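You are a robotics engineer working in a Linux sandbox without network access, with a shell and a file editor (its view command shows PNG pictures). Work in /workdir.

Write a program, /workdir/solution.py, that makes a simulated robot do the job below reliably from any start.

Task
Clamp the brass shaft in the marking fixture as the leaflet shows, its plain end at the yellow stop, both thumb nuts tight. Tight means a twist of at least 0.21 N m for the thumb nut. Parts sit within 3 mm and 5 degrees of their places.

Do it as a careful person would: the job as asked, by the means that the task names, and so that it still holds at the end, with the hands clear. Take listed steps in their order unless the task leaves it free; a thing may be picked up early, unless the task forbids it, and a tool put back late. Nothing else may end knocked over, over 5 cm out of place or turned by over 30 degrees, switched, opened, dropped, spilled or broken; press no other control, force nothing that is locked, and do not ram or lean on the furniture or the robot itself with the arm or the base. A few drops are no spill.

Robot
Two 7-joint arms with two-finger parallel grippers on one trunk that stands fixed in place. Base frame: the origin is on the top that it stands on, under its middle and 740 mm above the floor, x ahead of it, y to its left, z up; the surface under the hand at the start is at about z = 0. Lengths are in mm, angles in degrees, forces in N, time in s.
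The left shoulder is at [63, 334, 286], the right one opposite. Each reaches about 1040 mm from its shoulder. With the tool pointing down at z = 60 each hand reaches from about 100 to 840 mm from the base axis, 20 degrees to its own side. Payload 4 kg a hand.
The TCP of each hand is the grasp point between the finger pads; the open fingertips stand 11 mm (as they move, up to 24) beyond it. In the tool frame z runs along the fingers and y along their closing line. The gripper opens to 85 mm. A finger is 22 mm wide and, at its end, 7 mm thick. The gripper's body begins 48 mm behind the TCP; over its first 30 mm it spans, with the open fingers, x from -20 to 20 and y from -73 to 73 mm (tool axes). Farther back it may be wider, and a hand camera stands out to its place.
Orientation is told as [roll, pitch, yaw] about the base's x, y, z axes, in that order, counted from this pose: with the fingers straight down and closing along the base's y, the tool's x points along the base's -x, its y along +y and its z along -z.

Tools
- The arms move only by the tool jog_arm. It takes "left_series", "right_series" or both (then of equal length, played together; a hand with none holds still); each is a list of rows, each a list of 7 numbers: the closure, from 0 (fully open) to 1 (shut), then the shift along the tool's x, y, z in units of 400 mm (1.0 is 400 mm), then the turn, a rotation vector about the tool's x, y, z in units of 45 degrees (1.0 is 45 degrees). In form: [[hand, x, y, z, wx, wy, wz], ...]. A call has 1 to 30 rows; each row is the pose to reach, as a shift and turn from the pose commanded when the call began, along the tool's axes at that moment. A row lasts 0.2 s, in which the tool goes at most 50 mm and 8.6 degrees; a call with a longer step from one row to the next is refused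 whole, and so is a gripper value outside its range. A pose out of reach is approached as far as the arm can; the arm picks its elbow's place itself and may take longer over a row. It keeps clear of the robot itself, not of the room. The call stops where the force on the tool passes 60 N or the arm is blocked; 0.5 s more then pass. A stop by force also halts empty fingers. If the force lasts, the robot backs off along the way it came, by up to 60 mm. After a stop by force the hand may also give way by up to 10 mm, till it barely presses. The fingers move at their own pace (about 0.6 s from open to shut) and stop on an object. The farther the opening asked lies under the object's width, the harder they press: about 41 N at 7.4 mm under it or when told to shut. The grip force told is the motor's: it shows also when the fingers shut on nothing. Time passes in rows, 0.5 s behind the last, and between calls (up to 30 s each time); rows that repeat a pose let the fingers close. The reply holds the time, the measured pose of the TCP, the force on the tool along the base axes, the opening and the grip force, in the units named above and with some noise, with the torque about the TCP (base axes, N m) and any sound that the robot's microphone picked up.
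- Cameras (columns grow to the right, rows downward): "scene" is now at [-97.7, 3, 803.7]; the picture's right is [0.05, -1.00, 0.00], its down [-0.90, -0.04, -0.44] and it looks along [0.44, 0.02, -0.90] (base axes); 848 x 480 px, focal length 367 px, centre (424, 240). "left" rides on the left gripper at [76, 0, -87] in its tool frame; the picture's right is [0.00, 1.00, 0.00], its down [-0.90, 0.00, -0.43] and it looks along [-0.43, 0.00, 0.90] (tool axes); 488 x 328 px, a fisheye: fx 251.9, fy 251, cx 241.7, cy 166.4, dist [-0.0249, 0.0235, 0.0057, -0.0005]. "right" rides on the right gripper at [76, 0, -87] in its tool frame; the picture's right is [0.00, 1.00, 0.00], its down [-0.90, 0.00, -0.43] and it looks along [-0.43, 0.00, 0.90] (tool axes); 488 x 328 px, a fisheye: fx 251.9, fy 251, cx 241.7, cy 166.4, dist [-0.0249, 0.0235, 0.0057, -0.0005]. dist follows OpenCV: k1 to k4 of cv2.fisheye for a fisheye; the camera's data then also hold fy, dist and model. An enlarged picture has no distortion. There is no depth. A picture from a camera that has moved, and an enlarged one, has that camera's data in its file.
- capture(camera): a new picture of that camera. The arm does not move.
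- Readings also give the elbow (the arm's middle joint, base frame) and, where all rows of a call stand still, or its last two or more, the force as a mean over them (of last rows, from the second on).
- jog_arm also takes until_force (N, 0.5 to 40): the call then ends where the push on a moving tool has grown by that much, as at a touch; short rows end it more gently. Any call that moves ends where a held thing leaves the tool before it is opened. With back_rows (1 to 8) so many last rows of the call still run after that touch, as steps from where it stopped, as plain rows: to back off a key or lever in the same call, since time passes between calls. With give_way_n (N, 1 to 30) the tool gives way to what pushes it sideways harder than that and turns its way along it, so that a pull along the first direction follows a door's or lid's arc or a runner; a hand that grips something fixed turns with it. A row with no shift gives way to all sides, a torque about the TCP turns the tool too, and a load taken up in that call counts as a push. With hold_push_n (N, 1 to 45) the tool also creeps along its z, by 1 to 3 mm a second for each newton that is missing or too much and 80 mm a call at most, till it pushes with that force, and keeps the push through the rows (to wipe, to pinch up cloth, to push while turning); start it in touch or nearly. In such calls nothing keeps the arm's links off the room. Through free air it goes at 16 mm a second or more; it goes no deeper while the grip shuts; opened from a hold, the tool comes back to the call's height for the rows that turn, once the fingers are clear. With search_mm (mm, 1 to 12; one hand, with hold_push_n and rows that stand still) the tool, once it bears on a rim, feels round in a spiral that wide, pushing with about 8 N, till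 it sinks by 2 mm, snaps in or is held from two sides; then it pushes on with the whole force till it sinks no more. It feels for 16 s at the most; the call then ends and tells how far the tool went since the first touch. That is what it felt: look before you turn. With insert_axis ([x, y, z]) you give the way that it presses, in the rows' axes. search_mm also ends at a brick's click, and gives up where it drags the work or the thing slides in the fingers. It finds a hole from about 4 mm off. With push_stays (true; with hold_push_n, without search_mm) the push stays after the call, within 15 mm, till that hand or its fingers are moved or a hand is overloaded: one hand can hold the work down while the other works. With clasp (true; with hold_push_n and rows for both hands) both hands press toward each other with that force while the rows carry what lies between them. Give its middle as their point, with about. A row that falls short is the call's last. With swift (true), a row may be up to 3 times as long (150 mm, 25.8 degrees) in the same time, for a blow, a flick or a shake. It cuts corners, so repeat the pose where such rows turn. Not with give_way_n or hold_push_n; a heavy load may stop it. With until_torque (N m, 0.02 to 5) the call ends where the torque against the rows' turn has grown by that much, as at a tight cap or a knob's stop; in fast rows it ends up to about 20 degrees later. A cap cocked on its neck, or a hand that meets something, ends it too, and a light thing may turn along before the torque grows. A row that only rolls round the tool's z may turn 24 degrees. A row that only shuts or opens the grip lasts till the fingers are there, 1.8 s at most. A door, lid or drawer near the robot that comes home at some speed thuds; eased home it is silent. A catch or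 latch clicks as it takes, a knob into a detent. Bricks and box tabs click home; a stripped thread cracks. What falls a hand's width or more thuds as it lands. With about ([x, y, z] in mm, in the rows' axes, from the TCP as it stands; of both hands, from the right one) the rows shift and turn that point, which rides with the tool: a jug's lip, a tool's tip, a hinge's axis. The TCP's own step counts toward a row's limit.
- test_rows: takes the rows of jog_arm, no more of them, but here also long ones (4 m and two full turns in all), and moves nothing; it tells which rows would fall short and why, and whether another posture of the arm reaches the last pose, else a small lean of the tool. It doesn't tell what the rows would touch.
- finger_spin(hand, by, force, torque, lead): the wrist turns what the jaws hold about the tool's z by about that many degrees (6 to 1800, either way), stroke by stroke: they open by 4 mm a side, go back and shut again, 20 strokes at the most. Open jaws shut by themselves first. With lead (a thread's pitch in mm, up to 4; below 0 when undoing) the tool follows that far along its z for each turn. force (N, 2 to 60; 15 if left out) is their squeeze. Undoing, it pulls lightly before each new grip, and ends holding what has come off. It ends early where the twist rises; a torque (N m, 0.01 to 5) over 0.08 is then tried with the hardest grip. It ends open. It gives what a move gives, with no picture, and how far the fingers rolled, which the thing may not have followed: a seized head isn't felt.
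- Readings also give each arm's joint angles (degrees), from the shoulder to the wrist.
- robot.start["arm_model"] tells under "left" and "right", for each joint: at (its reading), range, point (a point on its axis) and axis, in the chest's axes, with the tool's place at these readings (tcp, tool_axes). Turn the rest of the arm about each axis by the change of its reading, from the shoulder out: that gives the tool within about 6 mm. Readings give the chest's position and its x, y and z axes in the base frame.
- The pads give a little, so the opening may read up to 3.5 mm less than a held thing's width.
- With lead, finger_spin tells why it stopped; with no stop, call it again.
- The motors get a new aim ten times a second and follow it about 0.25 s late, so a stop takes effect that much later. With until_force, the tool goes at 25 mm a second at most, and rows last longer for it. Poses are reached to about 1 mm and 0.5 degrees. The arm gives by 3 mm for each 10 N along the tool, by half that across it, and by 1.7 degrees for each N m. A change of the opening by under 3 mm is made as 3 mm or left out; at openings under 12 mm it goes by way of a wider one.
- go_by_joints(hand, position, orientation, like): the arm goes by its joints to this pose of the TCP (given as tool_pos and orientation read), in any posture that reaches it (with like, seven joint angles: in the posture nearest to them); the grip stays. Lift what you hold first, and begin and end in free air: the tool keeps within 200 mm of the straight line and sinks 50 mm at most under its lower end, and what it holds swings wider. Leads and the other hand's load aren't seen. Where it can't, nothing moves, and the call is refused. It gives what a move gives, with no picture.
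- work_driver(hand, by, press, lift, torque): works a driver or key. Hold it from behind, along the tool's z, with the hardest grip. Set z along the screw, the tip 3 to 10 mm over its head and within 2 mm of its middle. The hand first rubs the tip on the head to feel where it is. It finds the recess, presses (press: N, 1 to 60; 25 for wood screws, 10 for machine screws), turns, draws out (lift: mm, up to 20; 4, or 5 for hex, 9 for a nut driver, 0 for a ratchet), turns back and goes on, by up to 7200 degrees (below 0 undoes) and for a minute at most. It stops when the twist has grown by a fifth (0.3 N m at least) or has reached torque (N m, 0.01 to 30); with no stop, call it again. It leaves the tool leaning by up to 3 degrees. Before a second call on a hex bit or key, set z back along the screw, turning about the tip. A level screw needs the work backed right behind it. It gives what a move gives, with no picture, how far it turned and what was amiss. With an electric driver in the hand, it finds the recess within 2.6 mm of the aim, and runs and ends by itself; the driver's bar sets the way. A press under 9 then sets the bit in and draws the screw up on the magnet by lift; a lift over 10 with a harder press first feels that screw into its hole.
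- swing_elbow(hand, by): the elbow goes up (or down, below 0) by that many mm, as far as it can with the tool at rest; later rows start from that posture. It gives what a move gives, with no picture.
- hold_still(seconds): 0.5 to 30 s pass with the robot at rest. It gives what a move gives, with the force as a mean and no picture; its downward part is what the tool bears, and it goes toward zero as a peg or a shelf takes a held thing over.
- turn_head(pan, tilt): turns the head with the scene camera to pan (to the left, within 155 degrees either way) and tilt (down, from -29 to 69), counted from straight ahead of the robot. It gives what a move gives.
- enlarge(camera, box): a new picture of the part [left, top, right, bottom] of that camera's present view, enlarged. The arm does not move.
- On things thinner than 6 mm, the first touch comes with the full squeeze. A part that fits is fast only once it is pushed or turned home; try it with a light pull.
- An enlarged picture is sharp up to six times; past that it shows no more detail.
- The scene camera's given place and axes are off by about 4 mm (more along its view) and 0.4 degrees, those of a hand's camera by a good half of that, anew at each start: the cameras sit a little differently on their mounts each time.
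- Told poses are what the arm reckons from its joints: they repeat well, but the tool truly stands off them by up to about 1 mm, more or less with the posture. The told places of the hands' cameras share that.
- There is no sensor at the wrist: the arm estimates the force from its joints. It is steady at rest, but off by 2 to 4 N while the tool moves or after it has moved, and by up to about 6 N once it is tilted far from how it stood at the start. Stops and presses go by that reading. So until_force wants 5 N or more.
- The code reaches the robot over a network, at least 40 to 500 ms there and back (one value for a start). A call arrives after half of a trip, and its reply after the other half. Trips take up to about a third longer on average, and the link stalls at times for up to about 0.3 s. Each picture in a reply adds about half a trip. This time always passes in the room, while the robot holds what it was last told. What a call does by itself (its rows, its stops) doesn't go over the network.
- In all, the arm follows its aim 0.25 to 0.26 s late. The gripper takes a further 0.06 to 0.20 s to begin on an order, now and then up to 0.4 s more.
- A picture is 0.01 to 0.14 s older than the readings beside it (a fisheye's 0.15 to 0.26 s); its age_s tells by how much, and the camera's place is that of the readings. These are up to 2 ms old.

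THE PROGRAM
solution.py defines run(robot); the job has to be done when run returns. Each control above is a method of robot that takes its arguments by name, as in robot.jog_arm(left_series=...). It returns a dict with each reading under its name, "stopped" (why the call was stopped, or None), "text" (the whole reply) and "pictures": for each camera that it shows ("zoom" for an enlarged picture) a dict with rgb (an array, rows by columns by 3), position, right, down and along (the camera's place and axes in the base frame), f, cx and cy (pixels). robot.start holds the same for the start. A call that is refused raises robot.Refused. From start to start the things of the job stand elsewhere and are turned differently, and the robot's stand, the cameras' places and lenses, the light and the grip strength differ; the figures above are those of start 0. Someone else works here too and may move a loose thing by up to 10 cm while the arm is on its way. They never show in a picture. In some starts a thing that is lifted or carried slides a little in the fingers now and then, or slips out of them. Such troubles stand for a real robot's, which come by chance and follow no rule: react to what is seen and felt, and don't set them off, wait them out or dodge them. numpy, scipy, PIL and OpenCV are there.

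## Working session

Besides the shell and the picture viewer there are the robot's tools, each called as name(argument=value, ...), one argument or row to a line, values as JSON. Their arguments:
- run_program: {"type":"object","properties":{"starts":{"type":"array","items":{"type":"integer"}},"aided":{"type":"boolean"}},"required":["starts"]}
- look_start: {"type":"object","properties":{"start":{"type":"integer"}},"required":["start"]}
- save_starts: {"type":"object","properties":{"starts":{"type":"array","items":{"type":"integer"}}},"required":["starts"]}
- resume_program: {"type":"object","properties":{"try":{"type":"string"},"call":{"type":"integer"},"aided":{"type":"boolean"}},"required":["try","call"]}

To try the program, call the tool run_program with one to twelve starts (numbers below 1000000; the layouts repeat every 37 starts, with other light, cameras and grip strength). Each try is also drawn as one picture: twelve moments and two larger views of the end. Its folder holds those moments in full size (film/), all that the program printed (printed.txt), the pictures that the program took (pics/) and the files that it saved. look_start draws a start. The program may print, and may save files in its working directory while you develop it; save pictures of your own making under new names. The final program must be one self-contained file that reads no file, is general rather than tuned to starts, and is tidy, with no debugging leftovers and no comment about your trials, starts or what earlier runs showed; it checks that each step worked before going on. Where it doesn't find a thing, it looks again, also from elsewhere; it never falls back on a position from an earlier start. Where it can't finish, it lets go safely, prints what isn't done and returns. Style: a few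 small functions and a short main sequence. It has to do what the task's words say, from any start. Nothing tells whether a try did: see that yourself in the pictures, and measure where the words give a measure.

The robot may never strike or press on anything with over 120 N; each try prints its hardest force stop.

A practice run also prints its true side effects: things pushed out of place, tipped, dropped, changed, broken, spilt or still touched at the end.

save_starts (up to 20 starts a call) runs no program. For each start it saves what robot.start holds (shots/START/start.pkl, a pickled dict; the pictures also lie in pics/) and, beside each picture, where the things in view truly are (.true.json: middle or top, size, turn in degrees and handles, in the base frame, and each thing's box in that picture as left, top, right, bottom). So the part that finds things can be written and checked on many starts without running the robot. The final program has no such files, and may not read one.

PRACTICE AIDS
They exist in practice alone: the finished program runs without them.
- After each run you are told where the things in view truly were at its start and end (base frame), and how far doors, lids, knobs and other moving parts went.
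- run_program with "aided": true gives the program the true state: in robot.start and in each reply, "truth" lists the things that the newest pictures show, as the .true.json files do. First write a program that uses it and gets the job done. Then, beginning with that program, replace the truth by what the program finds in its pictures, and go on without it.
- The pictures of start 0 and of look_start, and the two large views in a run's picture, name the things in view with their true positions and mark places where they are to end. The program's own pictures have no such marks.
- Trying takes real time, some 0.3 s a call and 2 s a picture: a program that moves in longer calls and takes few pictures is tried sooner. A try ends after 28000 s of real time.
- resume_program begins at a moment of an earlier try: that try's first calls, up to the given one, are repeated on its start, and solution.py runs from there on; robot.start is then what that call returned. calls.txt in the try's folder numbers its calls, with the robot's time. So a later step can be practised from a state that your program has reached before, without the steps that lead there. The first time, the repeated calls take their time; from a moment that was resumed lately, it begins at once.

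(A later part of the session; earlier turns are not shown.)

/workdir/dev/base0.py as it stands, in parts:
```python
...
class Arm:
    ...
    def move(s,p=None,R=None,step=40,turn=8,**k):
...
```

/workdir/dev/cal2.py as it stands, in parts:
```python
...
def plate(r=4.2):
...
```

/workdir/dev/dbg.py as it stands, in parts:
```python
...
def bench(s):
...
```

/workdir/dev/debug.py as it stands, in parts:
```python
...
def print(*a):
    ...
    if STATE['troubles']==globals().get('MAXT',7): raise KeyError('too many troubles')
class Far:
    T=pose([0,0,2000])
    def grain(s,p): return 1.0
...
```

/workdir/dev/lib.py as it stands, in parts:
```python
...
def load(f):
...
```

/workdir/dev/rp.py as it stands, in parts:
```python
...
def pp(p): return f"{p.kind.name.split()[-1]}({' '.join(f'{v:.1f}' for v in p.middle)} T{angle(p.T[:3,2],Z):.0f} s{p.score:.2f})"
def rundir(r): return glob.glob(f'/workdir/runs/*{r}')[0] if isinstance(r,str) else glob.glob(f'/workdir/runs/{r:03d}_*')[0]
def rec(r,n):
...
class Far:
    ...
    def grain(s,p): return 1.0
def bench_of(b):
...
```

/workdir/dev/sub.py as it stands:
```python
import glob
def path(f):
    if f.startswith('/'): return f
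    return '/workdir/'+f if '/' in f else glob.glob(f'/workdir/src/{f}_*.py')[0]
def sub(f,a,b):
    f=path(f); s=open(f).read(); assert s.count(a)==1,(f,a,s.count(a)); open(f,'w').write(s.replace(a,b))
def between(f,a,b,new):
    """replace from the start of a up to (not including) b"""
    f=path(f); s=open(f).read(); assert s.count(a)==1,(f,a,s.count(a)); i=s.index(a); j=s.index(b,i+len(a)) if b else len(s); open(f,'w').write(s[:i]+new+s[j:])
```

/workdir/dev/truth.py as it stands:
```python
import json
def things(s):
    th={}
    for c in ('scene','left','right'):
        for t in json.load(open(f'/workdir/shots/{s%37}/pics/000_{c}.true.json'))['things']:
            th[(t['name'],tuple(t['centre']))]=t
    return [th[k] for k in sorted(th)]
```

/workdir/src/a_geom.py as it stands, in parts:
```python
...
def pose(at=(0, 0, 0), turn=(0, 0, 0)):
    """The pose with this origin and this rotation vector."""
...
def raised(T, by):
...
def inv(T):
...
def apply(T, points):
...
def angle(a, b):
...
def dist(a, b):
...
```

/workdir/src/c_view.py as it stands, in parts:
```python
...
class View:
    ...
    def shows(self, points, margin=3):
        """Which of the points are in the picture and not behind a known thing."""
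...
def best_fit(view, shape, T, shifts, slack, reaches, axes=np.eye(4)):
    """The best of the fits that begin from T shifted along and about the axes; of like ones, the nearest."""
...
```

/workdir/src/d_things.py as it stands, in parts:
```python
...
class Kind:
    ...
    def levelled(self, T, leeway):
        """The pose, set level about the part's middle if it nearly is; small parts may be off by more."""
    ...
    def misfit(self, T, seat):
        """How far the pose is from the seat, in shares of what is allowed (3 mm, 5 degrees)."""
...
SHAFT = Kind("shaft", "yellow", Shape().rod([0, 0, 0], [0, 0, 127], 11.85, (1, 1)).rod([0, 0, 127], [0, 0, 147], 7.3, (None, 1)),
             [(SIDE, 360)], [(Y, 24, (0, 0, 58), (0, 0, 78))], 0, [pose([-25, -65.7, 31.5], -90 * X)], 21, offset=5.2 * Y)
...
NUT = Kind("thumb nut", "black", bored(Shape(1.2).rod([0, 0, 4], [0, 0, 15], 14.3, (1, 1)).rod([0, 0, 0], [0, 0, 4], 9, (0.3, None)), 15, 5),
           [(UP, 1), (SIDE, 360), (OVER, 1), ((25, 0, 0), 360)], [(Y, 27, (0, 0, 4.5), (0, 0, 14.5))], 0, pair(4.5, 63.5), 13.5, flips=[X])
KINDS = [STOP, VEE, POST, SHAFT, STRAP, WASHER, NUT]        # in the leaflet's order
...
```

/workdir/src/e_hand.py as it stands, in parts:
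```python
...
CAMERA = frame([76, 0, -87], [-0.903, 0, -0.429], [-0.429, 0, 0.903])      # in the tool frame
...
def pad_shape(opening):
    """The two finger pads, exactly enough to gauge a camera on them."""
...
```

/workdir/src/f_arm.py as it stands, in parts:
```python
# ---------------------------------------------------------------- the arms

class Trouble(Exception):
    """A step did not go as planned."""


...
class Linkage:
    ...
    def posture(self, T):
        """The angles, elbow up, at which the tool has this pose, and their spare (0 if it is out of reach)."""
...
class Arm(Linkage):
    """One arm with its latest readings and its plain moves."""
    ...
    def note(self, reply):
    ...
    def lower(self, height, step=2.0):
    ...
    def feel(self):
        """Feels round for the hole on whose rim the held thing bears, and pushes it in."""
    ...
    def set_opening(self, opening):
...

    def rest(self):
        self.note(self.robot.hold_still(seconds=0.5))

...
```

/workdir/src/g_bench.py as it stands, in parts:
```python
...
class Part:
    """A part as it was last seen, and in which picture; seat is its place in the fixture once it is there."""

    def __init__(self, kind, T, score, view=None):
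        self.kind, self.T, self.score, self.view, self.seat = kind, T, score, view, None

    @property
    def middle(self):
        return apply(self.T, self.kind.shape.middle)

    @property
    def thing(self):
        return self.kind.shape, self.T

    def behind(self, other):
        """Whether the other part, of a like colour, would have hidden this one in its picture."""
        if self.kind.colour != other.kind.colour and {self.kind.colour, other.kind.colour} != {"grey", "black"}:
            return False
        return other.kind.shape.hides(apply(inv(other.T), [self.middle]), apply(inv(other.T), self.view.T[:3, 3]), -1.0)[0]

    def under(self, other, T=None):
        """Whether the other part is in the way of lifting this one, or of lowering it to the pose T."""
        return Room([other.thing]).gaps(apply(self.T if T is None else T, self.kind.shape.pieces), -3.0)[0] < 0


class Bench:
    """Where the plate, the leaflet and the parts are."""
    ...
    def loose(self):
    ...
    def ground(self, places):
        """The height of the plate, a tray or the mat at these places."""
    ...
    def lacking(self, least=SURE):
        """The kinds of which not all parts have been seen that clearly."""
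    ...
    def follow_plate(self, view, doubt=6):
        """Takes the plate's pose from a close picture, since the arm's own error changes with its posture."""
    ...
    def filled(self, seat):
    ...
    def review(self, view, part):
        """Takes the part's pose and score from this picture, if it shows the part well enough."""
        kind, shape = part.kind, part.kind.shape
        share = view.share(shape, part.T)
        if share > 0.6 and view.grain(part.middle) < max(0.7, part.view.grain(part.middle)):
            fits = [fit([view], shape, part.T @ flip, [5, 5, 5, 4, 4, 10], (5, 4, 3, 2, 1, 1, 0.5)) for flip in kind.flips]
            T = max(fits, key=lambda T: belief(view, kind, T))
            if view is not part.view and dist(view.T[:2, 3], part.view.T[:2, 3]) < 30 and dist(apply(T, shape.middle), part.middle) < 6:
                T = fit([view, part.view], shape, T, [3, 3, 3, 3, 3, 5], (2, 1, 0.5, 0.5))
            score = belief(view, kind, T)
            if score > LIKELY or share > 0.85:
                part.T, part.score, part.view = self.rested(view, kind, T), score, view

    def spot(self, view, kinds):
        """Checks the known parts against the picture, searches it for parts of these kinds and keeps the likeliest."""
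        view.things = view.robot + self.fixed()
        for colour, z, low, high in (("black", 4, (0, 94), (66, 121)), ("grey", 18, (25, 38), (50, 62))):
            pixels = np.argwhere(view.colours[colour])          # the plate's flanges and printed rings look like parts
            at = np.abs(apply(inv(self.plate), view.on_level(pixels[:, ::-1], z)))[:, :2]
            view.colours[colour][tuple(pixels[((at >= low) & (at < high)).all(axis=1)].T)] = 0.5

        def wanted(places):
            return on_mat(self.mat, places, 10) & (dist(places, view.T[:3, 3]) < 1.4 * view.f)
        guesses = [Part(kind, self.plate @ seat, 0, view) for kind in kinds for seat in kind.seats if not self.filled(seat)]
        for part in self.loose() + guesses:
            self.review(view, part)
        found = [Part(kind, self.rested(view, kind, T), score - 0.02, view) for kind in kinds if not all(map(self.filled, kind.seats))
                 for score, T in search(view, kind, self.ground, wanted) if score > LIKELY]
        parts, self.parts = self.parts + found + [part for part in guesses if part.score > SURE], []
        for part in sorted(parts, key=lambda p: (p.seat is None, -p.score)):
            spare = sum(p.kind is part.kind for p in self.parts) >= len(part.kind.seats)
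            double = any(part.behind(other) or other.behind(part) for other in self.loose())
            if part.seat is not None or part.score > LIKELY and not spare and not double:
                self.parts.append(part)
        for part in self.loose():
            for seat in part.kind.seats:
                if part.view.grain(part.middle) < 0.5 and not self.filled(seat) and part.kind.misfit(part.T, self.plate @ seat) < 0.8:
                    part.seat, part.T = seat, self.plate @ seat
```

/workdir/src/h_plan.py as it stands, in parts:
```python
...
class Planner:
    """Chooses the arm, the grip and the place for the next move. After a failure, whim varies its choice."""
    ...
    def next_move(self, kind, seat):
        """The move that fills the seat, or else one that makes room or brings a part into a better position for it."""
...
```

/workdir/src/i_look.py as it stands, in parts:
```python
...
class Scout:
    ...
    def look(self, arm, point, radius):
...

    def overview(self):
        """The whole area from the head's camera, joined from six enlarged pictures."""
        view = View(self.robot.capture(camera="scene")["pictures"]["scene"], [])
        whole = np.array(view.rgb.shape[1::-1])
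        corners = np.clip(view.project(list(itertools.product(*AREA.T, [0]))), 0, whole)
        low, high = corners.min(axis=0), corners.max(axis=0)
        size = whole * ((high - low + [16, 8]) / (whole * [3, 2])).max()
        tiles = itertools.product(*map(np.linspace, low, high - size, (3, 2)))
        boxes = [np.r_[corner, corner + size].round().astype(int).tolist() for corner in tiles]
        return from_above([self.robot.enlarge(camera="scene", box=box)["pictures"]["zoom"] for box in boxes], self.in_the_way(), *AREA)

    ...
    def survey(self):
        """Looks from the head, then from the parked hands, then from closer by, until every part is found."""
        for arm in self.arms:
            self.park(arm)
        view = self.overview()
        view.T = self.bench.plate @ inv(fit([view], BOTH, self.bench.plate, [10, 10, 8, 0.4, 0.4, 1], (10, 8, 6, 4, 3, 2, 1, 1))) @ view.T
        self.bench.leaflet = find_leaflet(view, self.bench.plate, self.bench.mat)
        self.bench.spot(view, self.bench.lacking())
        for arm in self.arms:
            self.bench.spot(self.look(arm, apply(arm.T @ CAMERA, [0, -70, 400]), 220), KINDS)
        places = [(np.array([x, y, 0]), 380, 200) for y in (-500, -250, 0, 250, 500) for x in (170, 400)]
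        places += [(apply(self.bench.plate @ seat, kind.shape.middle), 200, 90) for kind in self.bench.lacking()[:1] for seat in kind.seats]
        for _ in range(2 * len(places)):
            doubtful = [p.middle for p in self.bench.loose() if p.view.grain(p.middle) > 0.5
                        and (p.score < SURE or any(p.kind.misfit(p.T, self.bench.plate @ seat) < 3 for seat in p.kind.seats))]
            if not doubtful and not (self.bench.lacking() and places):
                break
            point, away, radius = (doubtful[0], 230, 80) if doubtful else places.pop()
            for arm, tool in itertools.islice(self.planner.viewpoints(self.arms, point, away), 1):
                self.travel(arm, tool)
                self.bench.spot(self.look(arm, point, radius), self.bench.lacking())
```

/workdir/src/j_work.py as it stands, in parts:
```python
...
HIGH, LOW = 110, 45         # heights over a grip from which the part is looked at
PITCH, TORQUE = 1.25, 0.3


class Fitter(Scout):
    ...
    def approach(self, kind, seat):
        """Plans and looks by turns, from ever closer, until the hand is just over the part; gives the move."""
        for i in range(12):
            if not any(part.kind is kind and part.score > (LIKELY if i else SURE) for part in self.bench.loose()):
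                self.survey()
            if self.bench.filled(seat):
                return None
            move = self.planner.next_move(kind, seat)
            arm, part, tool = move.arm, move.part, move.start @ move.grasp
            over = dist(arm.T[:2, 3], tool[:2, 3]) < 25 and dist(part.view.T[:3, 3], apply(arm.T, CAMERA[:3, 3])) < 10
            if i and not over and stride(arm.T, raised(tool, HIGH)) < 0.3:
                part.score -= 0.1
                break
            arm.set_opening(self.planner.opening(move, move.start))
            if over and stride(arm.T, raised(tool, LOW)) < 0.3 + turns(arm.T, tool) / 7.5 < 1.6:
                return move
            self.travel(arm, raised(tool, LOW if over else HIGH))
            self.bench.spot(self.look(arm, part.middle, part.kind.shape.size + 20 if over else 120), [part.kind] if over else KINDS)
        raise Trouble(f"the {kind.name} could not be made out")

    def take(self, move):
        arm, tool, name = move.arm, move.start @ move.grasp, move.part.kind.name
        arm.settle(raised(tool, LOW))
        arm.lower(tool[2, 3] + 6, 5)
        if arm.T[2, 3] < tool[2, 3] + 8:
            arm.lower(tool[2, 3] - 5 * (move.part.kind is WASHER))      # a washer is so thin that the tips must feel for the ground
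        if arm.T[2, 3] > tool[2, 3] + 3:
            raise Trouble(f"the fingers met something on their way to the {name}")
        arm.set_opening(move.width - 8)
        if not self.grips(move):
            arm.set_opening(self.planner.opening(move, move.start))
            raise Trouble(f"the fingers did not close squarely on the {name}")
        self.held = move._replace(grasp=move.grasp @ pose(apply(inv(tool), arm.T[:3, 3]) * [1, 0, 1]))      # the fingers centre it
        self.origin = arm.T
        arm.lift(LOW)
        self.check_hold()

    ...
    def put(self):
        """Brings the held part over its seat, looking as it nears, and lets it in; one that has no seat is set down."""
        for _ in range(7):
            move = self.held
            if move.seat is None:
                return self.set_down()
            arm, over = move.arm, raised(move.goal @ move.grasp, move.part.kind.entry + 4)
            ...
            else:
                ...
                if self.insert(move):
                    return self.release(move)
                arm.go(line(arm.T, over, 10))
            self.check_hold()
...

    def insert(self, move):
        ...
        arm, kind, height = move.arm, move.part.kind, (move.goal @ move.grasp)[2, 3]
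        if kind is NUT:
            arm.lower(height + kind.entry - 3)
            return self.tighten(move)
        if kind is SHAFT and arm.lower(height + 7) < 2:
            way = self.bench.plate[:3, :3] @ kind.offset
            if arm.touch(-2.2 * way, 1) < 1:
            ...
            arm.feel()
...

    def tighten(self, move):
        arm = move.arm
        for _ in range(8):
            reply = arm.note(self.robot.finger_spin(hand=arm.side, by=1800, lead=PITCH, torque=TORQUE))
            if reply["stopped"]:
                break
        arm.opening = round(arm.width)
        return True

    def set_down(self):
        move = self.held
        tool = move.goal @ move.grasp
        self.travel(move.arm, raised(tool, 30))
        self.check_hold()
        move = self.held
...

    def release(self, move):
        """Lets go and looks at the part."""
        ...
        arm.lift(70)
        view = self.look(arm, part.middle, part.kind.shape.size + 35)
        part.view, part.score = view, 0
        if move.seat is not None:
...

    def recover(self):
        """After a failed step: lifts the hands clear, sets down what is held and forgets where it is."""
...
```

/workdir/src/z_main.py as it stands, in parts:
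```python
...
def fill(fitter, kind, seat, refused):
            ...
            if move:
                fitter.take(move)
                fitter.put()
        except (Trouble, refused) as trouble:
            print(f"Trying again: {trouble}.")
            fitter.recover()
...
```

```bash
cd /workdir; dev/lg 024_start0 'FILL thumb' 40 420; echo; dev/lg 024_start7 'FILL shaft' 48 150 | grep -v go_by
```

```text
c377 FILL thumb nut
c377 plan nut(302.0 -301.3 8.5 T0 s0.74) seat left w27 c2.1 L0/0 TRUE[ 2. 1.3 -0.5]T0
c381 v069_spot nut(314.1 -190.3 14.5 T0 s0.84) nut(301.0 -299.9 8.5 T0 s0.75)
c381 plan nut(301.0 -299.9 8.5 T0 s0.75) seat left w27 c1.4 L0/0 TRUE[ 3. -0.1 -0.5]T0
c384 v070_spot nut(301.1 -300.2 8.5 T0 s0.75)
c384 plan nut(301.1 -300.2 8.5 T0 s0.75) seat left w27 c1.3 L0/0 TRUE[ 2.9 0.2 -0.5]T0
c386 touch left 0 moved [ 0. -0.1 -5.2] dF [-0.1 -1. -0.1]
c387 grip 43 -> 19 w 27.9 moved [ 0.1 -0.1 0.2] dF [0. 0. 0.1]
c390 v071_hold slip (0.2 2.5 -0.4 | 0 0 0) a0.87 w27.9 nut(298.9 -299.8 54.3 T0 s0.75) seat left w27 c0.6 L0/0 TRUE[ 2.1 -0.2 -1.3]T0
c390 took w 27.9
c393 v072_hold slip (-0.1 -0.2 -0.1 | 0 0 0) a0.84 w27.9 plate (0.1 -0.2 0 | 0 0 0) nut(307.8 45.1 137.6 T0 s0.75) seat left w27 c0.6 L0/0 TRUE[ 2.2 -0.1 -1.6]T0
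c396 v073_hold slip (-0.1 0.3 0.4 | 0 -0.1 0) a0.85 w27.9 plate (-0.1 0.3 -0.1 | 0 0 0) nut(306.5 45.5 107.2 T0 s0.75) seat left w27 c0.6 L0/0 TRUE[ 2.5 0.5 -1.2]T1
c400 touch left 0.2 moved [-0.6 0. -6.9] dF [2.4 0.2 2.2]
c401 finger_spin stopped: None | fingers rolled: 890.0 strokes: 6 [308.9, 44.9, 116.5] [162.4, -558.1, 330.1]
c402 finger_spin stopped: None | fingers rolled: 900.0 strokes: 6 [309.2, 44.6, 114.2] [162.3, -558.1, 330.1]
c403 finger_spin stopped: the twist at the wrist rose to the torque asked for | fingers rolled: 553.0 strokes: 6 [308.9, 44.6, 112.9] [162.4, -558.0, 330.1]
c407 v074_spot nut(306.8 45.8 89.8 T0 s0.83)
c407 confirm nut(306.2 45.5 89.9 T0 s0.83) loose (0.1 0.5 -0.1 | 0 0 -74.6) TRUE[ 2.8 -0.5 -1.9]T0
c407 FILL thumb nut
c407 plan nut(314.1 -190.3 14.5 T0 s0.84) seat left w27 c2.5 L0/0 TRUE[ 2.9 0.3 -0.5]T0
c411 v075_spot nut(313.9 -190.2 14.4 T0 s0.76)
c411 plan nut(313.9 -190.2 14.4 T0 s0.76) seat left w27 c1.3 L0/0 TRUE[ 3.1 0.2 -0.4]T0
c414 v076_spot nut(314.5 -190.3 14.4 T0 s0.85)
c414 plan nut(314.5 -190.3 14.4 T0 s0.85) seat left w27 c1.3 L0/0 TRUE[ 2.5 0.3 -0.4]T0
c420 touch left 0.3 moved [-0.5 -0.4 -5.5] dF [-0.9 0.4 -0.6]
c421 grip 43 -> 19 w 27.3 moved [0.1 0. 0.2] dF [-0.1 -0.3 0.2]
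c424 v077_hold slip (0.8 2.7 -0.7 | -0.2 0 0) a0.87 w27.3 nut(311.4 -191.2 59.6 T1 s0.85) seat left w27 c0.6 L0/0 TRUE[ 2.6 1.2 -1.6]T1
c424 took w 27.3
c427 v078_hold slip (0.3 -0.1 -0.5 | 0 -0.1 0) a0.74 w27.3 plate (-0.1 -1.1 0.1 | 0 0 -0.1) nut(305.8 145.9 136.2 T0 s0.85) seat left w27 c0.6 L0/0 TRUE[ 2.2 1.1 -2.2]T0
c430 v079_hold slip (-1.1 -0.1 0.7 | 0 0 0) a0.73 w27.3 plate (0.1 0.3 0.2 | 0 0 0) nut(306.2 145.8 107.5 T0 s0.85) seat left w27 c0.6 L0/0 TRUE[ 2.8 0.2 -1.5]T1
c433 touch left 0 moved [ 0.2 0.1 -7.3] dF [-0.3 0.4 0.2]
c434 finger_spin stopped: None | fingers rolled: 910.0 strokes: 6 [309.1, 144.8, 116.6] [162.4, -558.1, 330.2]
c435 finger_spin stopped: None | fingers rolled: 900.0 strokes: 6 [309.2, 144.7, 113.8] [162.4, -558.1, 330.2]
c436 finger_spin stopped: the twist at the wrist rose to the torque asked for | fingers rolled: 578.0 strokes: 6 [309.2, 144.9, 112.1] [162.4, -558.1, 330.2]
c440 v080_spot nut(306.4 145.1 90.1 T0 s0.92)
c440 confirm nut(306.4 145.1 90.1 T0 s0.92) SEATED TRUE[ 2.6 -0.1 -2.1]T0
c442 end real 1931

c241 FILL shaft
c241 plan shaft(357.6 -439.7 16.8 T87 s0.81) seat right w24 c3.1 L3/0 TRUE[1.4 1.7 1.2]T7
c244 v043_spot washer(272.4 -370.6 9.9 T0 s0.88) shaft(361.1 -437.4 20.9 T85 s0.82) nut(267.3 -447.7 21.4 T90 s0.68)
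c244 plan shaft(361.1 -437.4 20.9 T85 s0.82) seat right w24 c1.6 L5/0 TRUE[-2.1 -0.6 -2.9]T7
c248 v044_spot shaft(360.5 -438.1 19.6 T85 s0.75) washer(257.6 -452.6 14.8 T29 s0.74) washer(272.2 -371.1 9.9 T0 s0.73) lack ['thumb nut']
c248 plan shaft(360.5 -438.1 19.6 T85 s0.75) seat right w24 c1.7 L5/0 TRUE[-1.5 0.1 -1.6]T7
c251 touch left -0.8 moved [-0.1 0.3 -6.5] dF [ 0.2 -0.4 -0.5]
c252 grip 40 -> 16 w 23.6 moved [-0.1 0.3 0.3] dF [ 1.3 0. -0.2]
c255 v045_hold slip (-0.2 1.2 -1.6 | 0 0 -0.2) a0.69 w23.6 shaft(361.0 -439.9 66.2 T85 s0.75) seat right w24 c2.2 L0/0 TRUE[-2. 0.9 -3.2]T7
c255 took w 23.6
c258 v046_hold slip (-1.7 -1.0 -0.6 | 0.1 0 0) a0.84 w23.6 plate (-2.3 0.5 0.3 | 0 0 -0.1) shaft(282.1 -191.5 106.4 T90 s0.75) seat right w24 c0.7 L0/
c261 v047_hold slip (0.1 0.3 0.5 | 0 0 -0.1) a0.81 w23.6 plate (0.1 0.1 0.1 | 0 0 0) shaft(278.7 -192.1 75.7 T90 s0.75) seat right w24 c0.7 L0/0 TRUE[
c263 touch left -0.2 moved [ -0.3 0.2 -18.3] dF [ 1.5 -0.3 -0.1]
c264 touch left 4.3 moved [ 0.4 -7.1 0.5] dF [-1.7 1.6 1.7]
c266 touch left 3.4 moved [-0.3 1. -5.5] dF [ 1.1 -1.4 -1.1]
c270 v048_spot shaft(279.6 -198.3 51.1 T90 s0.70) lack ['thumb nut']
c270 confirm shaft(279.6 -198.3 51.1 T90 s0.70) loose (0.3 0.2 -6.1 | 0.2 0.2 -89.9) TRUE[ 0.4 1.3 -2.1]T5
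c270 PRINT Trying again: no way was found to bring the shaft to its place.
c285 v049_spot strap(394.4 -611.1 9.1 T0 s0.75) shaft(289.4 -200.4 31.3 T90 s0.55) lack ['shaft', 'thumb nut']
c287 v050_spot lack ['shaft', 'thumb nut']
c289 v051_spot strap(396.5 -611.2 9.1 T0 s0.90) nut(243.0 -587.6 9.1 T0 s0.65) lack ['shaft']
c293 v052_spot shaft(281.6 -198.5 51.1 T90 s0.83)
c293 PRINT Trying again: no way was found to bring the shaft to its place.
c297 PRINT Trying again: no way was found to bring the shaft to its place.
c310 v053_spot strap(394.4 -611.1 9.1 T0 s0.75) shaft(289.4 -200.4 31.3 T90 s0.55) lack ['shaft']
c312 v054_spot lack ['shaft']
c314 v055_spot strap(396.3 -611.5 9.1 T0 s0.87) nut(242.9 -587.9 9.1 T0 s0.69) lack ['shaft']
c318 v056_spot shaft(282.2 -198.4 51.1 T90 s0.71)
c318 PRINT Trying again: no way was found to bring the shaft to its place.
c322 PRINT Trying again: no way was found to bring the shaft to its place.
c335 v057_spot strap(394.4 -611.1 9.1 T0 s0.75) shaft(289.4 -200.3 31.3 T90 s0.56) lack ['shaft']
c337 v058_spot lack ['shaft']
c339 v059_spot strap(396.2 -611.2 9.1 T0 s0.89) nut(274.7 -520.9 15.2 T0 s0.77) nut(242.9 -587.6 9.1 T0 s0.70) lack ['shaft']
c343 v060_spot shaft(279.3 -197.6 51.0 T90 s0.74)
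c343 FILL strap
c343 plan strap(459.3 -538.2 8.6 T0 s0.97) seat right w22 c3.6 L0/0 TRUE[ 1.7 0.2 -0.6]T0
c347 v061_spot strap(395.6 -610.9 9.1 T0 s0.94) strap(462.1 -538.3 9.1 T0 s0.88)
c347 plan strap(462.1 -538.3 9.1 T0 s0.88) seat right w22 c2.2 L0/0 TRUE[-1.1 0.3 -1.1]T0
c350 v062_spot strap(462.0 -538.7 9.0 T0 s0.93)
c350 plan strap(462.0 -538.7 9.0 T0 s0.93) seat right w22 c2.3 L0/0 TRUE[-1. 0.7 -1. ]T0
c352 touch left 0.7 moved [ 0.6 0.2 -4.4] dF [ 0.9 -0.6 -1.3]
c353 grip 38 -> 14 w 22.0 moved [-0.1 0. -0.2] dF [-0.2 0.2 0. ]
c356 v063_hold slip (0.1 0.3 -0.5 | 0 0 0) a0.90 w22.0 strap(461.5 -538.6 54.2 T0 s0.93) seat right w22 c0.7 L0/0 TRUE[-0.5 0.6 -1.2]T0
```

View /workdir/runs/024_start0/film.png

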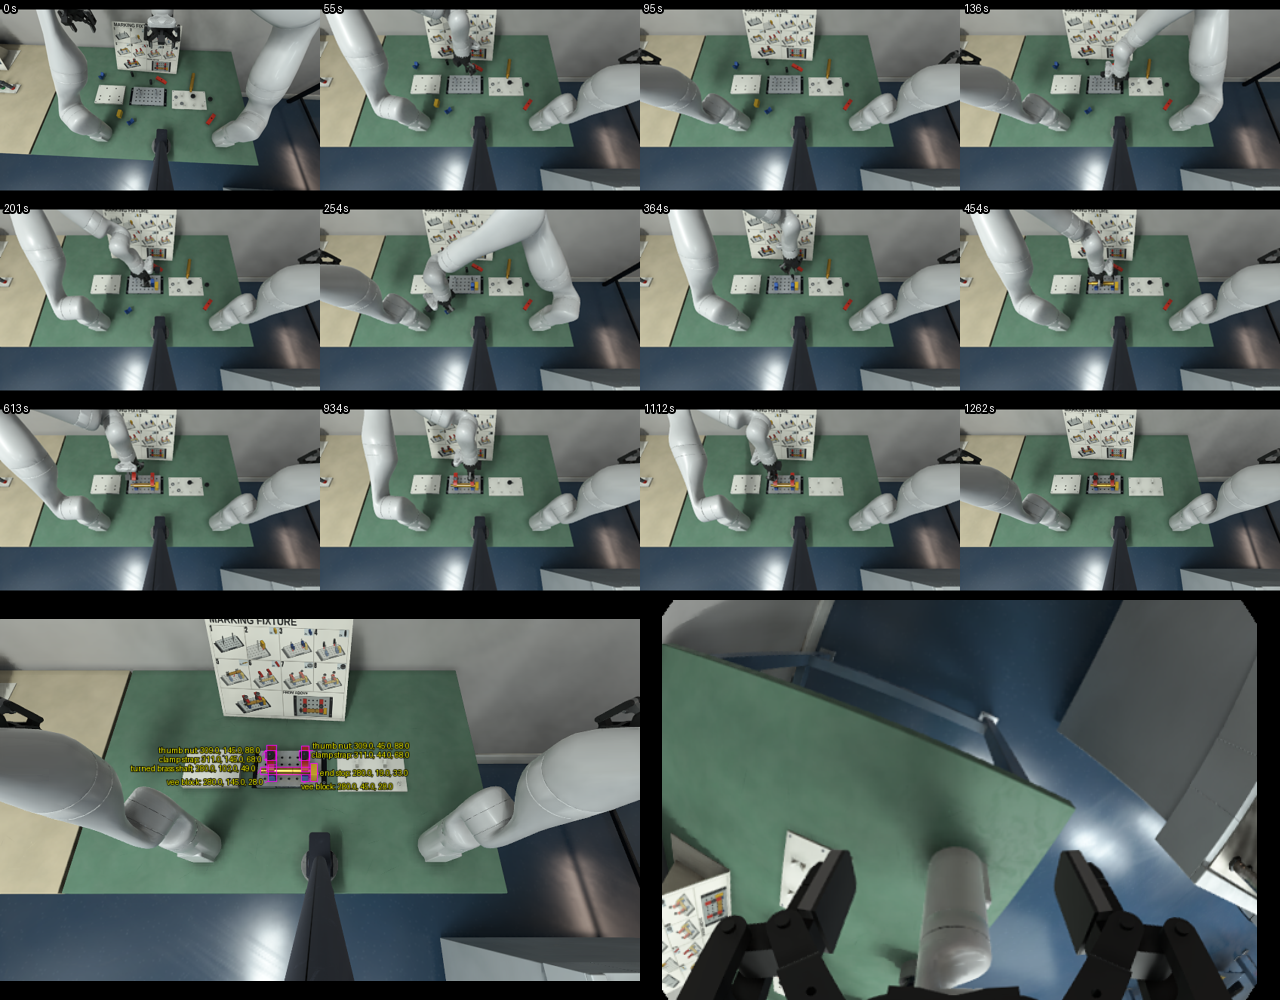

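```bash
cd /workdir && grep -h cal runs/024_start*/log.txt; grep -E '^(40[0-4]|43[3-7]) ' runs/024_start0/calls.txt | tr '\n' ';'; echo; dev/py - <<'E'
from rp import *
np.set_printoptions(suppress=True,precision=1,linewidth=200)
D,arms,v=rec('024_start0',80); print([t for t in D['truth'] if 'nut' in t['name']][0])
for r in ('024_start0','024_start7'):
  out={'left':[],'right':[]}
  for f in sorted(glob.glob(rundir(r)+'/v*_hold.pkl')):
    n=int(f.split('/')[-1][1:4]); D,arms,v=rec(r,n); arm=arms[D['side']=='right']; v.things=[]
    sh=pad_shape(arm.width); T=best_fit(v,sh,arm.T,[range(-2,3,2)]*2+[[0]]*4,[3,3,3,.1,.1,.1],(2,1.5,1,.5),arm.T)
    out[arm.side].append(f"{KINDS[D['kind']].name.split()[-1][:3]}{(inv(arm.T)@T)[1,3]:.1f}")
  for k in out: print(r,k,' '.join(out[k]))
E
ls runs/024_start0/pics | head -4
```

```text
[16s c8] cal left mount (1.3 -0.0 -2.2 | 0.0 -0.0 -0.0)
[32s c15] cal right mount (1.3 -0.2 0.3 | -0.0 -0.1 -0.1)
[13s c7] cal right mount (0.7 1.0 -1.5 | -0.0 0.0 0.1)
[32s c14] cal left mount (-1.0 -1.3 1.8 | -0.0 -0.0 0.0)
400 798.6 s jog_arm;401 861.7 s finger_spin;402 933.9 s finger_spin;403 996.7 s finger_spin;404 998.4 s jog_arm;433 1048.6 s jog_arm;434 1112.3 s finger_spin;435 1184.5 s finger_spin;436 1248.0 s finger_spin;437 1249.6 s jog_arm;
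{'name': 'thumb nut', 'centre': [309.0, 145.0, 88.0], 'size': [28.0, 28.0, 15.0], 'yaw': -137.0, 'tilt': 0, 'foot_top_z': [81.0, 96.0]}
024_start0 left blo0.4 blo2.4 blo2.4 pos0.1 pos0.7 pos0.5 pos0.7 pos0.7 pos0.4 sha1.5 sha2.5 sha2.4 str0.2 str1.0 str0.8 str1.6 str1.2 str1.4 was2.3 was2.1 was2.0 was2.2 was2.5 was2.6 nut2.4 nut2.2 nut2.5 nut2.6 nut2.4 nut2.3
024_start0 right sto1.3 sto1.0 sto1.3 blo0.5 blo0.7 blo0.9
024_start7 left sto1.8 sto1.6 sto1.8 blo1.3 blo1.6 blo1.5
024_start7 right blo0.2 blo0.5 blo0.7 pos1.7 pos0.7 pos0.4 pos2.1 pos0.2 pos0.6 sha1.2 sha0.2 sha0.4 str0.3 str0.2 str0.8 str-0.1 str1.7 str1.5 was0.4 was0.1 was0.2 was1.1 was1.0 was1.1 nut0.3 nut0.1 nut0.3 nut0.2 nut-0.1 nut-0.1
000_left.json
000_left.png
000_right.json
000_right.png
```

```bash
cd /workdir && dev/py - <<'E'
from rp import *
np.set_printoptions(suppress=True,precision=1,linewidth=200)
for r in ('024_start0','024_start7'):
  rows={'left':[],'right':[]}
  for f in sorted(glob.glob(rundir(r)+'/v*_spot.pkl')):
    n=int(f.split('/')[-1][1:4]); D,arms,v=rec(r,n)
    arm=min(arms,key=lambda a:dist(a.T[:3,3],v.T[:3,3]))
    if dist(arm.T[:3,3],v.T[:3,3])>130 or arm.T[2,3]>130: continue
    B=bench_of(D['after'])
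    for p in B.loose():
        if p.kind is SHAFT or v.grain(p.middle)>0.25 or not v.shows(p.middle[None])[0]: continue
        t=min((t for t in D['truth'] if p.kind.name.split()[-1] in t['name']),key=lambda t:dist(t['centre'],p.middle),default=None)
        if t and dist(t['centre'],p.middle)<6: rows[arm.side].append((np.array(t['centre'])-p.middle,arm.T,p.kind.name))
  for k,R in rows.items():
    for e,T,nm in R: print(r[-6:],k,nm[-6:],'at',T[:2,3].round(),'err',e[:2],'in tool',(T[:3,:3].T@e)[:2],'yaw',round(np.degrees(np.arctan2(T[1,1],T[0,1]))))
E
```

```text
start0 left  block at [433. 402.] err [0.4 0.1] in tool [0.3 0.3] yaw -18
start0 left l post at [460. 217.] err [0.1 0.9] in tool [ 0.8 -0.4] yaw -30
start0 left l post at [403.  85.] err [0.8 0.4] in tool [0.9 0.1] yaw -60
start0 left washer at [301. -81.] err [ 1.9 -1.7] in tool [-1.6 -1.9] yaw 97
start0 left washer at [306. -81.] err [1.9 0.5] in tool [ 0.5 -2. ] yaw -150
start0 left washer at [ 262. -118.] err [ 2.4 -0.2] in tool [-0.4 -2.3] yaw 165
start0 left mb nut at [ 301. -300.] err [2.9 0.2] in tool [-0.9 -2.7] yaw 165
start0 left mb nut at [ 314. -190.] err [2.5 0.3] in tool [-0.3 -2.5] yaw -180
start0 right d stop at [172. 250.] err [-0.7  1.8] in tool [ 1.7 -0.9] yaw -6
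start0 right  block at [129. 180.] err [-1.4  0.3] in tool [ 1.1 -0.9] yaw 41
start7 left d stop at [ 158. -230.] err [1.5 1.8] in tool [-1.2 -1.9] yaw -163
start7 left  block at [417.  14.] err [0.8 1.1] in tool [ 0.3 -1.3] yaw -110
start7 right  block at [ 414. -132.] err [-0.8  1.1] in tool [-1.  -0.9] yaw -104
start7 right l post at [206.  -2.] err [-2.7  0.8] in tool [ 0.1 -2.9] yaw -15
start7 right l post at [144. 154.] err [-2.3 -0.2] in tool [-0.8 -2.2] yaw -15
start7 right washer at [ 254. -456.] err [0.6 0.9] in tool [-0.4 -0.6] yaw -179
start7 right washer at [ 272. -370.] err [-2.  -0.4] in tool [-1.6 -0.7] yaw -60
start7 right mb nut at [ 241. -588.] err [0.9 0.1] in tool [-0.1 -0.9] yaw 180
start7 right mb nut at [ 321. -466.] err [0.2 0.1] in tool [-0.  -0.2] yaw -150
```

```bash
cd /workdir && cat dev/lib.py | head -30; cat dev/plan1.py; ls dev shots | tr '\n' ' '
```

```text
import glob,json,pickle,sys,time
exec(''.join(open(f).read() for f in sorted(glob.glob('/workdir/src/[a-y]_*.py'))))
np.set_printoptions(suppress=True,linewidth=200)
def draw(view,items,scale=1):
    im=cv2.resize((view.rgb[:,:,::-1]*255).astype(np.uint8),None,fx=scale,fy=scale,interpolation=cv2.INTER_CUBIC)
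    for sh,T in items:
        _,u,_,w=view.expect(sh,T)
        for p,ww in zip(u,w): cv2.circle(im,tuple(np.round(((p+.5)*scale-.5)*8).astype(int)),6,(255,0,255) if ww==w.max() else (255,255,0),-1,cv2.LINE_AA,3)
    return im
def load(f):
    d=json.load(open(f+'.json')); d['rgb']=cv2.imread(f+'.png')[:,:,::-1]; return d
from dbg import *
def arms_for(s):
    L=log(s)
    class R: start=L['start']
    return Arm(R,'left'),Arm(R,'right')
def sim(s,verbose=True):
    B=bench(s); arms=arms_for(s); P=Planner(B,arms); out=[]
    for kind in KINDS:
        for seat in kind.seats:
            for n in range(5):
                t0=time.time()
                try: m=P.next_move(kind,seat)
                except Trouble as e: out.append(f'!!{kind.name}'); break
                lean=[angle((T@m.grasp)[:3,2],-Z) for T in (m.start,m.goal)]
                out.append(f"{m.part.kind.name.split()[-1]}{'' if m.seat is not None else '>aside'}:{m.arm.side[0]}{m.width} c{m.cost:.1f} L{lean[0]:.0f}/{lean[1]:.0f} {time.time()-t0:.1f}s")
                m.part.T,m.part.seat=m.goal,m.seat
                if m.seat is not None: break
            else: out.append('!!LOOP')
    return out
if __name__=='__main__':
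    for s in map(int,sys.argv[1:]): print(s,' | '.join(sim(s)),flush=True)
dev: base0.py build.sh cal1.py cal2.py data.py dbg.py debug.py det1.py det1.sh det2.py dims.py exp1.py hold1.py hold2.py kin1.py lg lib.py lst.py main1.py main2.py montage.py pads1.py pads2.py par.sh plan1.py py res rp.py sub.py survey1.py truth.py  shots: 0 1 10 11 12 13 14 15 16 17 18 19 2 20 21 22 23 24 25 26 27 28 29 3 30 31 32 33 34 35 36 4 5 6 7 8 9 
```

```bash
cd /workdir && cat dev/dbg.py dev/data.py | cut -c1-220 | head -70; cat dev/par.sh
```

```text
from det2 import *
def bench(s):
    B=Bench.__new__(Bench); B.plate,B.mat,B.leaflet,ps=pickle.load(open(f'/tmp/bench{s}.pkl','rb')); B.parts=[Part(KINDS[k],T,sc) for k,T,sc in ps]; return B
def view(s,i,B):
    L=log(s)
    if i: v=hand_view(L,i)
    else:
        v=scene(s); v.things=[t for a in arms_at(L,0) for t in a.in_the_way()]
        S=Shape(); S.edges=np.vstack([PLATE.edges[::2],TRAYS.edges]); S.corners=PLATE.corners+TRAYS.corners; S.solids=PLATE.solids+TRAYS.solids
        P=fit([v],S,B.plate,[10,10,8,.4,.4,1],(8,6,4,3,2,1,1)); v.T=B.plate@inv(P)@v.T
    B.spot(v,[]); return v
def show(s,i,k,at,r=25):
    B=bench(s); v=view(s,i,B); at=np.array([*at,12.]); f=search(v,k,B.ground,lambda p:dist(p[:,:2],at[:2])<r)
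    sc,T=max(f,key=lambda f:f[0]) if f else (0,None)
    u=v.project(at).round().astype(int)*3; h=int(3*(k.shape.size+22)/v.grain(at)); im=draw(v,[(k.shape,T)] if f else [],3)
    c=cv2.resize(im[max(0,u[1]-h):u[1]+h,max(0,u[0]-h):u[0]+h],(380,380))
    t=f'{s}/{i} {k.name[-5:]} {sc:.2f}'+(f' e{agreement(v,k.shape,T)[0]:.2f} %.2f %.2f %.2f T{angle(T[:3,2],Z):.0f}'%tuple(v.filling(k.shape,T,k.colour)) if f else '')
    cv2.putText(c,t,(3,15),0,.5,(0,255,255),1); return c
from lib import *
from truth import things as truth
from montage import montage
RUNS={int(d.split('start')[1]):d for d in glob.glob('/workdir/runs/01[012]_*')}
def log(s): return pickle.load(open(RUNS[s]+'/log.pkl','rb'))
LOW,HIGH=np.array([-110,-740]),np.array([620,700])
def scene(s): return from_above([v[3] for v in log(s)['views'][:6]],LOW,HIGH)
def bgr(v): return np.ascontiguousarray((v.rgb[:,:,::-1]*255).astype(np.uint8))
def arms_at(L,i):
    class R: start=L['start']
    arms=Arm(R,'left'),Arm(R,'right')
    for a,q,T in zip(arms,*L['views'][i][1:3]): a.q,a.T=q,T
    return arms
def true_plate(T): return pose([round((T[0,3]-5)/50)*50+5,round((T[1,3]-45)/50)*50+45,18])
NAME={'end stop':'end stop','vee block':'vee block','heel post':'heel post','shaft':'turned brass shaft','strap':'clamp strap','washer':'thick washer','thumb nut':'thumb nut'}
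def grounder(P):
    def ground(p):
        x,y,_=apply(inv(P),p)
        return 18 if abs(x)<62 and abs(y)<100 else 16 if abs(x-3)<65 and abs(y-245)<88 else 6 if abs(x+10)<65 and abs(y+260)<107 else 0
    return ground
#!/bin/bash
# par.sh script args... : splits the args over two processes
cd /workdir/dev; s=$1; shift; a=(); b=(); i=0
for x in "$@"; do if ((i++ % 2)); then b+=($x); else a+=($x); fi; done
./py $s "${a[@]}" > /tmp/o1 2>&1 & ./py $s "${b[@]}" > /tmp/o2 2>&1; wait; cat /tmp/o1 /tmp/o2
```

```bash
cd /workdir && dev/py - <<'E'
from sub import *
# looking
sub('i',"""    def overview(self):""","""    def inspect(self, arm, point, radius, kinds):
        \"\"\"Looks at the point and brings what is known of the plate and the parts there up to date.\"\"\"
        view = self.look(arm, point, radius)
        if dist(point[:2], self.bench.plate[:2, 3]) < 100:
            self.bench.follow_plate(view)
        self.bench.spot(view, kinds)

    def overview(self):""")
sub('i',"            self.bench.spot(self.look(arm, apply(arm.T @ CAMERA, [0, -70, 400]), 220), KINDS)","            self.bench.spot(self.look(arm, apply(arm.T @ CAMERA, [0, -70, 400]), 220), KINDS)")
sub('i',"                self.bench.spot(self.look(arm, point, radius), self.bench.lacking())","                self.inspect(arm, point, radius, self.bench.lacking())\n")
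sub('i',"if p.view.grain(p.middle) > 0.5\n","if not p.seen_closely\n")
sub('g',"""    def behind(self, other):""","""    @property
    def seen_closely(self):
        return dist(self.view.T[:3, 3], self.middle) < 280

    def behind(self, other):""")
sub('g',"if part.view.grain(part.middle) < 0.5 and not self.filled(seat) and part.kind.misfit(part.T, self.plate @ seat) < 0.8:","if part.seen_closely and part.kind is not NUT and not self.filled(seat) and part.kind.misfit(part.T, self.plate @ seat) < 0.8:")
sub('j',"self.bench.spot(self.look(arm, part.middle, part.kind.shape.size + 20 if over else 120), [part.kind] if over else KINDS)","self.inspect(arm, part.middle, *((part.kind.shape.size + 20, [part.kind]) if over else (120, KINDS)))")
between('j',"        view = self.look(arm, part.middle, part.kind.shape.size + 35)\n        part.view","    def recover","""        part.score = 0
        self.inspect(arm, part.middle, part.kind.shape.size + 35, [part.kind])

""")
sub('g',"if share > 0.6 and view.grain(part.middle) < max(0.7, part.view.grain(part.middle)):","if share > 0.6 and view.grain(part.middle) < max(0.7, part.view.grain(part.middle)):")
# nuts
between('j',"    def tighten(self, move):","    def set_down","""    def tighten(self, move):
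        \"\"\"Runs the nut down its stud until it is tight; one that binds on the way is backed off and started again.\"\"\"
        arm, height = move.arm, (move.goal @ move.grasp)[2, 3]
        for _ in range(8):
            stopped, left = arm.spin(1800), arm.T[2, 3] - height
            if left < 4.5 and "torque" in stopped:
                move.part.seat = move.seat
            if left < (4.5 if stopped else -3):
                break
            if stopped:
                arm.spin(-720)
        self.release(move)

""")
sub('j',"""        if kind is NUT:
            arm.lower(height + kind.entry - 3)
            return self.tighten(move)
""","""        if kind is NUT:
            if arm.lower(height + 5) > 7:
                arm.feel()
            return arm.T[2, 3] - height < kind.entry - 2
""")
sub('j',"                    return self.release(move)\n","                    return self.tighten(move) if move.part.kind is NUT else self.release(move)\n")
sub('j',"""        arm.set_opening(move.width - 8)
""","""        if move.part.kind is NUT and dist(move.start[:2, 3], move.goal[:2, 3]) < 3 and move.seat is not None:       # on its stud already
            return self.tighten(move)
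        arm.set_opening(move.width - 8)
""")
sub('j',"PITCH, TORQUE = 1.25, 0.3\n","")
sub('f',"""    def rest(self):""","""    def spin(self, by):
        \"\"\"Turns a nut, stroke by stroke, by this angle at the most; gives why it stopped.\"\"\"
        reply = self.note(self.robot.finger_spin(hand=self.side, by=by, lead=PITCH * np.sign(by).item(), torque=TORQUE if by > 0 else 3 * TORQUE))
        self.opening = round(self.width)
        return reply["stopped"] or ""

    def rest(self):""")
sub('f',"class Trouble(Exception):","PITCH, TORQUE = 1.25, 0.3       # the nuts' thread, and their twist in N m with a margin over the 0.21 asked for\n\n\nclass Trouble(Exception):")
sub('f',"# ---------------------------------------------------------------- the arms\n\nPITCH","# ---------------------------------------------------------------- the arms\n\nPITCH")
sub('z',"""                fitter.take(move)
                fitter.put()
""","""                fitter.take(move)
            if fitter.held:
                fitter.put()
""")
sub('dev/debug.py',"""class Far:
    T=pose([0,0,2000])""","""class Far:
    T=pose([0,0,2000])""")
E
ls /tmp/bench*.pkl | wc -l; sed -n '/def release/,/def recover/p' src/j_work.py
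```

```text
24
    def release(self, move):
        """Lets go and looks at the part."""
        arm, part = move.arm, move.part
        arm.set_opening(self.planner.opening(move, move.goal))
        self.held, part.T = None, move.goal if move.seat is None else self.bench.plate @ move.seat
        arm.lift(70)
        part.score = 0
        self.inspect(arm, part.middle, part.kind.shape.size + 35, [part.kind])

    def recover(self):
```

```bash
cd /workdir && dev/py - <<'E'
from sub import *
sub('g',"if view is not part.view and dist(view","if part.score and dist(view")
E
cat > dev/plan1.py <<'E'
from rp import *
RUNS={int(d.split('start')[1]):d for d in glob.glob('/workdir/runs/01[012]_*')}
def bench(s):
    B=Bench.__new__(Bench); B.plate,B.mat,B.leaflet,ps=pickle.load(open(f'/workdir/dev/benches/bench{s}.pkl','rb')); B.parts=[Part(KINDS[k],T,sc,Far()) for k,T,sc in ps]
    for p in B.parts:      # level and ground them
        p.T=p.kind.levelled(p.T,400); c=apply(p.T,p.kind.shape.pieces); g=(c[...,2]-B.ground(c)).min()
        if -7<g<5: p.T=raised(p.T,-g)
    return B
def arms_for(s):
    class R: start=pickle.load(open(RUNS[s]+'/log.pkl','rb'))['start']
    arms=Arm(R,'left'),Arm(R,'right')
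    for a in arms: a.T=a.parking; a.q=a.posture(a.T)[0]
    return arms
def sim(s):
    B=bench(s); P=Planner(B,arms_for(s)); out=[]
    for kind in KINDS:
        for seat in kind.seats:
            for n in range(5):
                t0=time.time()
                try: m=P.next_move(kind,seat)
                except Trouble as e: out.append(f'!!{kind.name}'+''.join(pp(p) for p in B.loose() if p.kind is kind)); break
                lean=[angle((T@m.grasp)[:3,2],-Z) for T in (m.start,m.goal)]
                if m.seat is None or m.cost>5 or max(lean)>20: out.append(f"{m.part.kind.name.split()[-1]}{'' if m.seat is not None else f'>T{angle(m.start[:3,2],Z):.0f}-{angle(m.goal[:3,2],Z):.0f}'}:{m.arm.side[0]}{m.width} c{m.cost:.1f} L{lean[0]:.0f}/{lean[1]:.0f}")
                m.part.T,m.part.seat=(m.goal if m.seat is None else B.plate@m.seat),m.seat
                if m.seat is not None: break
            else: out.append('!!LOOP')
    return out
if __name__=='__main__':
    for s in map(int,sys.argv[1:]): print(s,' | '.join(sim(s)),flush=True)
E
mkdir -p dev/benches; cp /tmp/bench*.pkl dev/benches/; cp /tmp/r1.py dev/r1.py; time dev/par.sh plan1.py $(ls dev/benches | tr -dc '0-9\n' | sort -n)
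```

```text
0 block:l40 c7.9 L15/15
2 block:l40 c8.1 L15/15 | nut>T0-0:l27 c3.9 L23/23
5 block:r40 c7.9 L15/15 | post:l18 c6.8 L52/38 | strap:r22 c5.0 L23/23 | nut>T0-0:r27 c3.7 L23/23 | nut>T0-0:l27 c4.0 L22/23
9 block:r40 c8.0 L15/15 | strap:l22 c5.4 L30/30 | washer:r22 c5.1 L15/15 | nut>T90-90:r27 c8.2 L15/15 | nut>T90-90:l27 c7.5 L0/0 | nut>T90-90:l27 c7.5 L0/0 | nut>T90-90:l27 c7.5 L0/0 | nut>T90-90:l27 c7.5 L0/0 | !!LOOP
13 block:l40 c8.0 L15/15 | shaft:r24 c5.8 L15/21 | washer:r22 c5.1 L15/15 | nut>T0-0:r27 c3.5 L23/23 | nut>T90-90:r27 c8.2 L15/15 | nut>T90-90:l27 c7.5 L0/0 | nut>T90-90:l27 c7.5 L0/0 | nut>T90-90:l27 c7.5 L0/0 | nut>T90-90:l27 c7.5 L0/0 | !!LOOP
15 block:l40 c8.3 L15/15 | nut>T0-0:l27 c3.7 L15/15
20 stop>T90-90:r40 c9.5 L0/0 | stop>T90-90:r40 c9.3 L0/0 | stop>T90-90:r40 c9.3 L0/0 | stop>T90-90:r40 c9.3 L0/0 | stop>T90-90:r40 c9.3 L0/0 | !!LOOP
23 stop>T90-90:l40 c9.1 L0/0 | stop:r40 c7.6 L53/38 | block:l40 c8.2 L15/15 | nut>T0-0:r27 c3.2 L15/15 | nut>T90-90:r27 c9.5 L0/0 | nut>T90-0:l27 c5.6 L30/60
25 stop>T90-0:l40 c7.2 L30/60 | post>T0-0:l18 c3.2 L8/8 | block:r40 c8.1 L15/15 | strap:r22 c5.2 L30/30 | nut>T0-0:l27 c3.7 L15/15
27 stop>T90-90:r40 c10.5 L0/0 | stop:r40 c6.2 L30/60 | block:r40 c8.4 L15/15 | post:l18 c3.5 L30/30 | nut>T90-0:r27 c6.0 L52/38
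30 block:r40 c10.0 L38/38 | block:r20 c5.9 L30/30 | post:l18 c8.0 L45/45 | strap:l22 c5.3 L15/15
34 block:r40 c8.2 L15/15 | post:r18 c3.2 L23/23 | nut>T0-0:l27 c3.3 L15/15 | nut>T90-0:r27 c7.5 L53/38
1 block:r40 c8.2 L15/15 | strap>T0-0:r22 c8.0 L52/53 | nut>T28-0:r27 c3.6 L2/30 | nut>T0-0:r27 c3.6 L22/23
4 block:l40 c7.9 L15/15 | shaft:l24 c4.1 L22/23 | washer:r22 c5.2 L15/15 | nut>T0-0:r27 c3.5 L22/23 | nut>T0-0:r27 c4.1 L30/30
7 block:l40 c8.0 L15/15 | washer:r22 c5.1 L15/15
11 block:l40 c8.0 L15/15 | post:r18 c7.4 L52/38
14 block:l40 c8.1 L15/15 | shaft:r24 c5.9 L17/8 | strap>T0-0:l22 c7.3 L45/45 | washer:r22 c5.1 L15/15 | nut>T0-0:r27 c3.1 L15/15
16 stop:r20 c7.7 L37/38 | block:r40 c8.0 L15/15 | post>T90-90:l18 c8.7 L0/0 | post:l18 c6.9 L53/38 | strap:r22 c7.5 L30/30 | nut>T0-0:r27 c4.2 L30/30
21 block:l40 c8.2 L15/15 | post>T90-90:r18 c9.2 L0/0 | post:r18 c6.2 L45/45 | !!strapstrap(385.4 -236.4 7.5 T0 s0.76) | !!thumb nutnut(402.1 -213.8 7.5 T0 s0.69)
24 stop>T90-90:l40 c9.2 L0/0 | stop:r40 c7.8 L30/60 | block:r40 c7.9 L15/15 | washer:l22 c5.4 L15/15 | nut>T0-0:r27 c4.2 L30/30 | nut>T90-90:r27 c8.6 L22/23 | nut>T90-90:l27 c7.5 L0/0 | nut>T90-90:l27 c7.4 L0/0 | nut>T90-90:l27 c7.4 L0/0 | nut>T90-90:l27 c7.4 L0/0 | !!LOOP
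26 block:l40 c7.9 L15/15 | shaft:l24 c4.1 L22/23 | washer:r22 c5.3 L30/30 | nut>T0-0:r27 c4.0 L30/30 | nut>T23-0:r27 c4.0 L10/30
29 block:r40 c8.0 L15/15 | nut>T0-0:r27 c3.1 L15/15 | nut>T0-0:r27 c3.2 L15/15
33 stop:r40 c6.2 L30/60 | block:r40 c8.7 L15/15
35 block:r40 c8.1 L15/15 | block:l20 c6.3 L45/45 | post:r18 c4.5 L23/23 | nut>T0-0:l27 c4.5 L23/23
real	1m14.712s
user	2m14.676s
sys	0m0.404s
```

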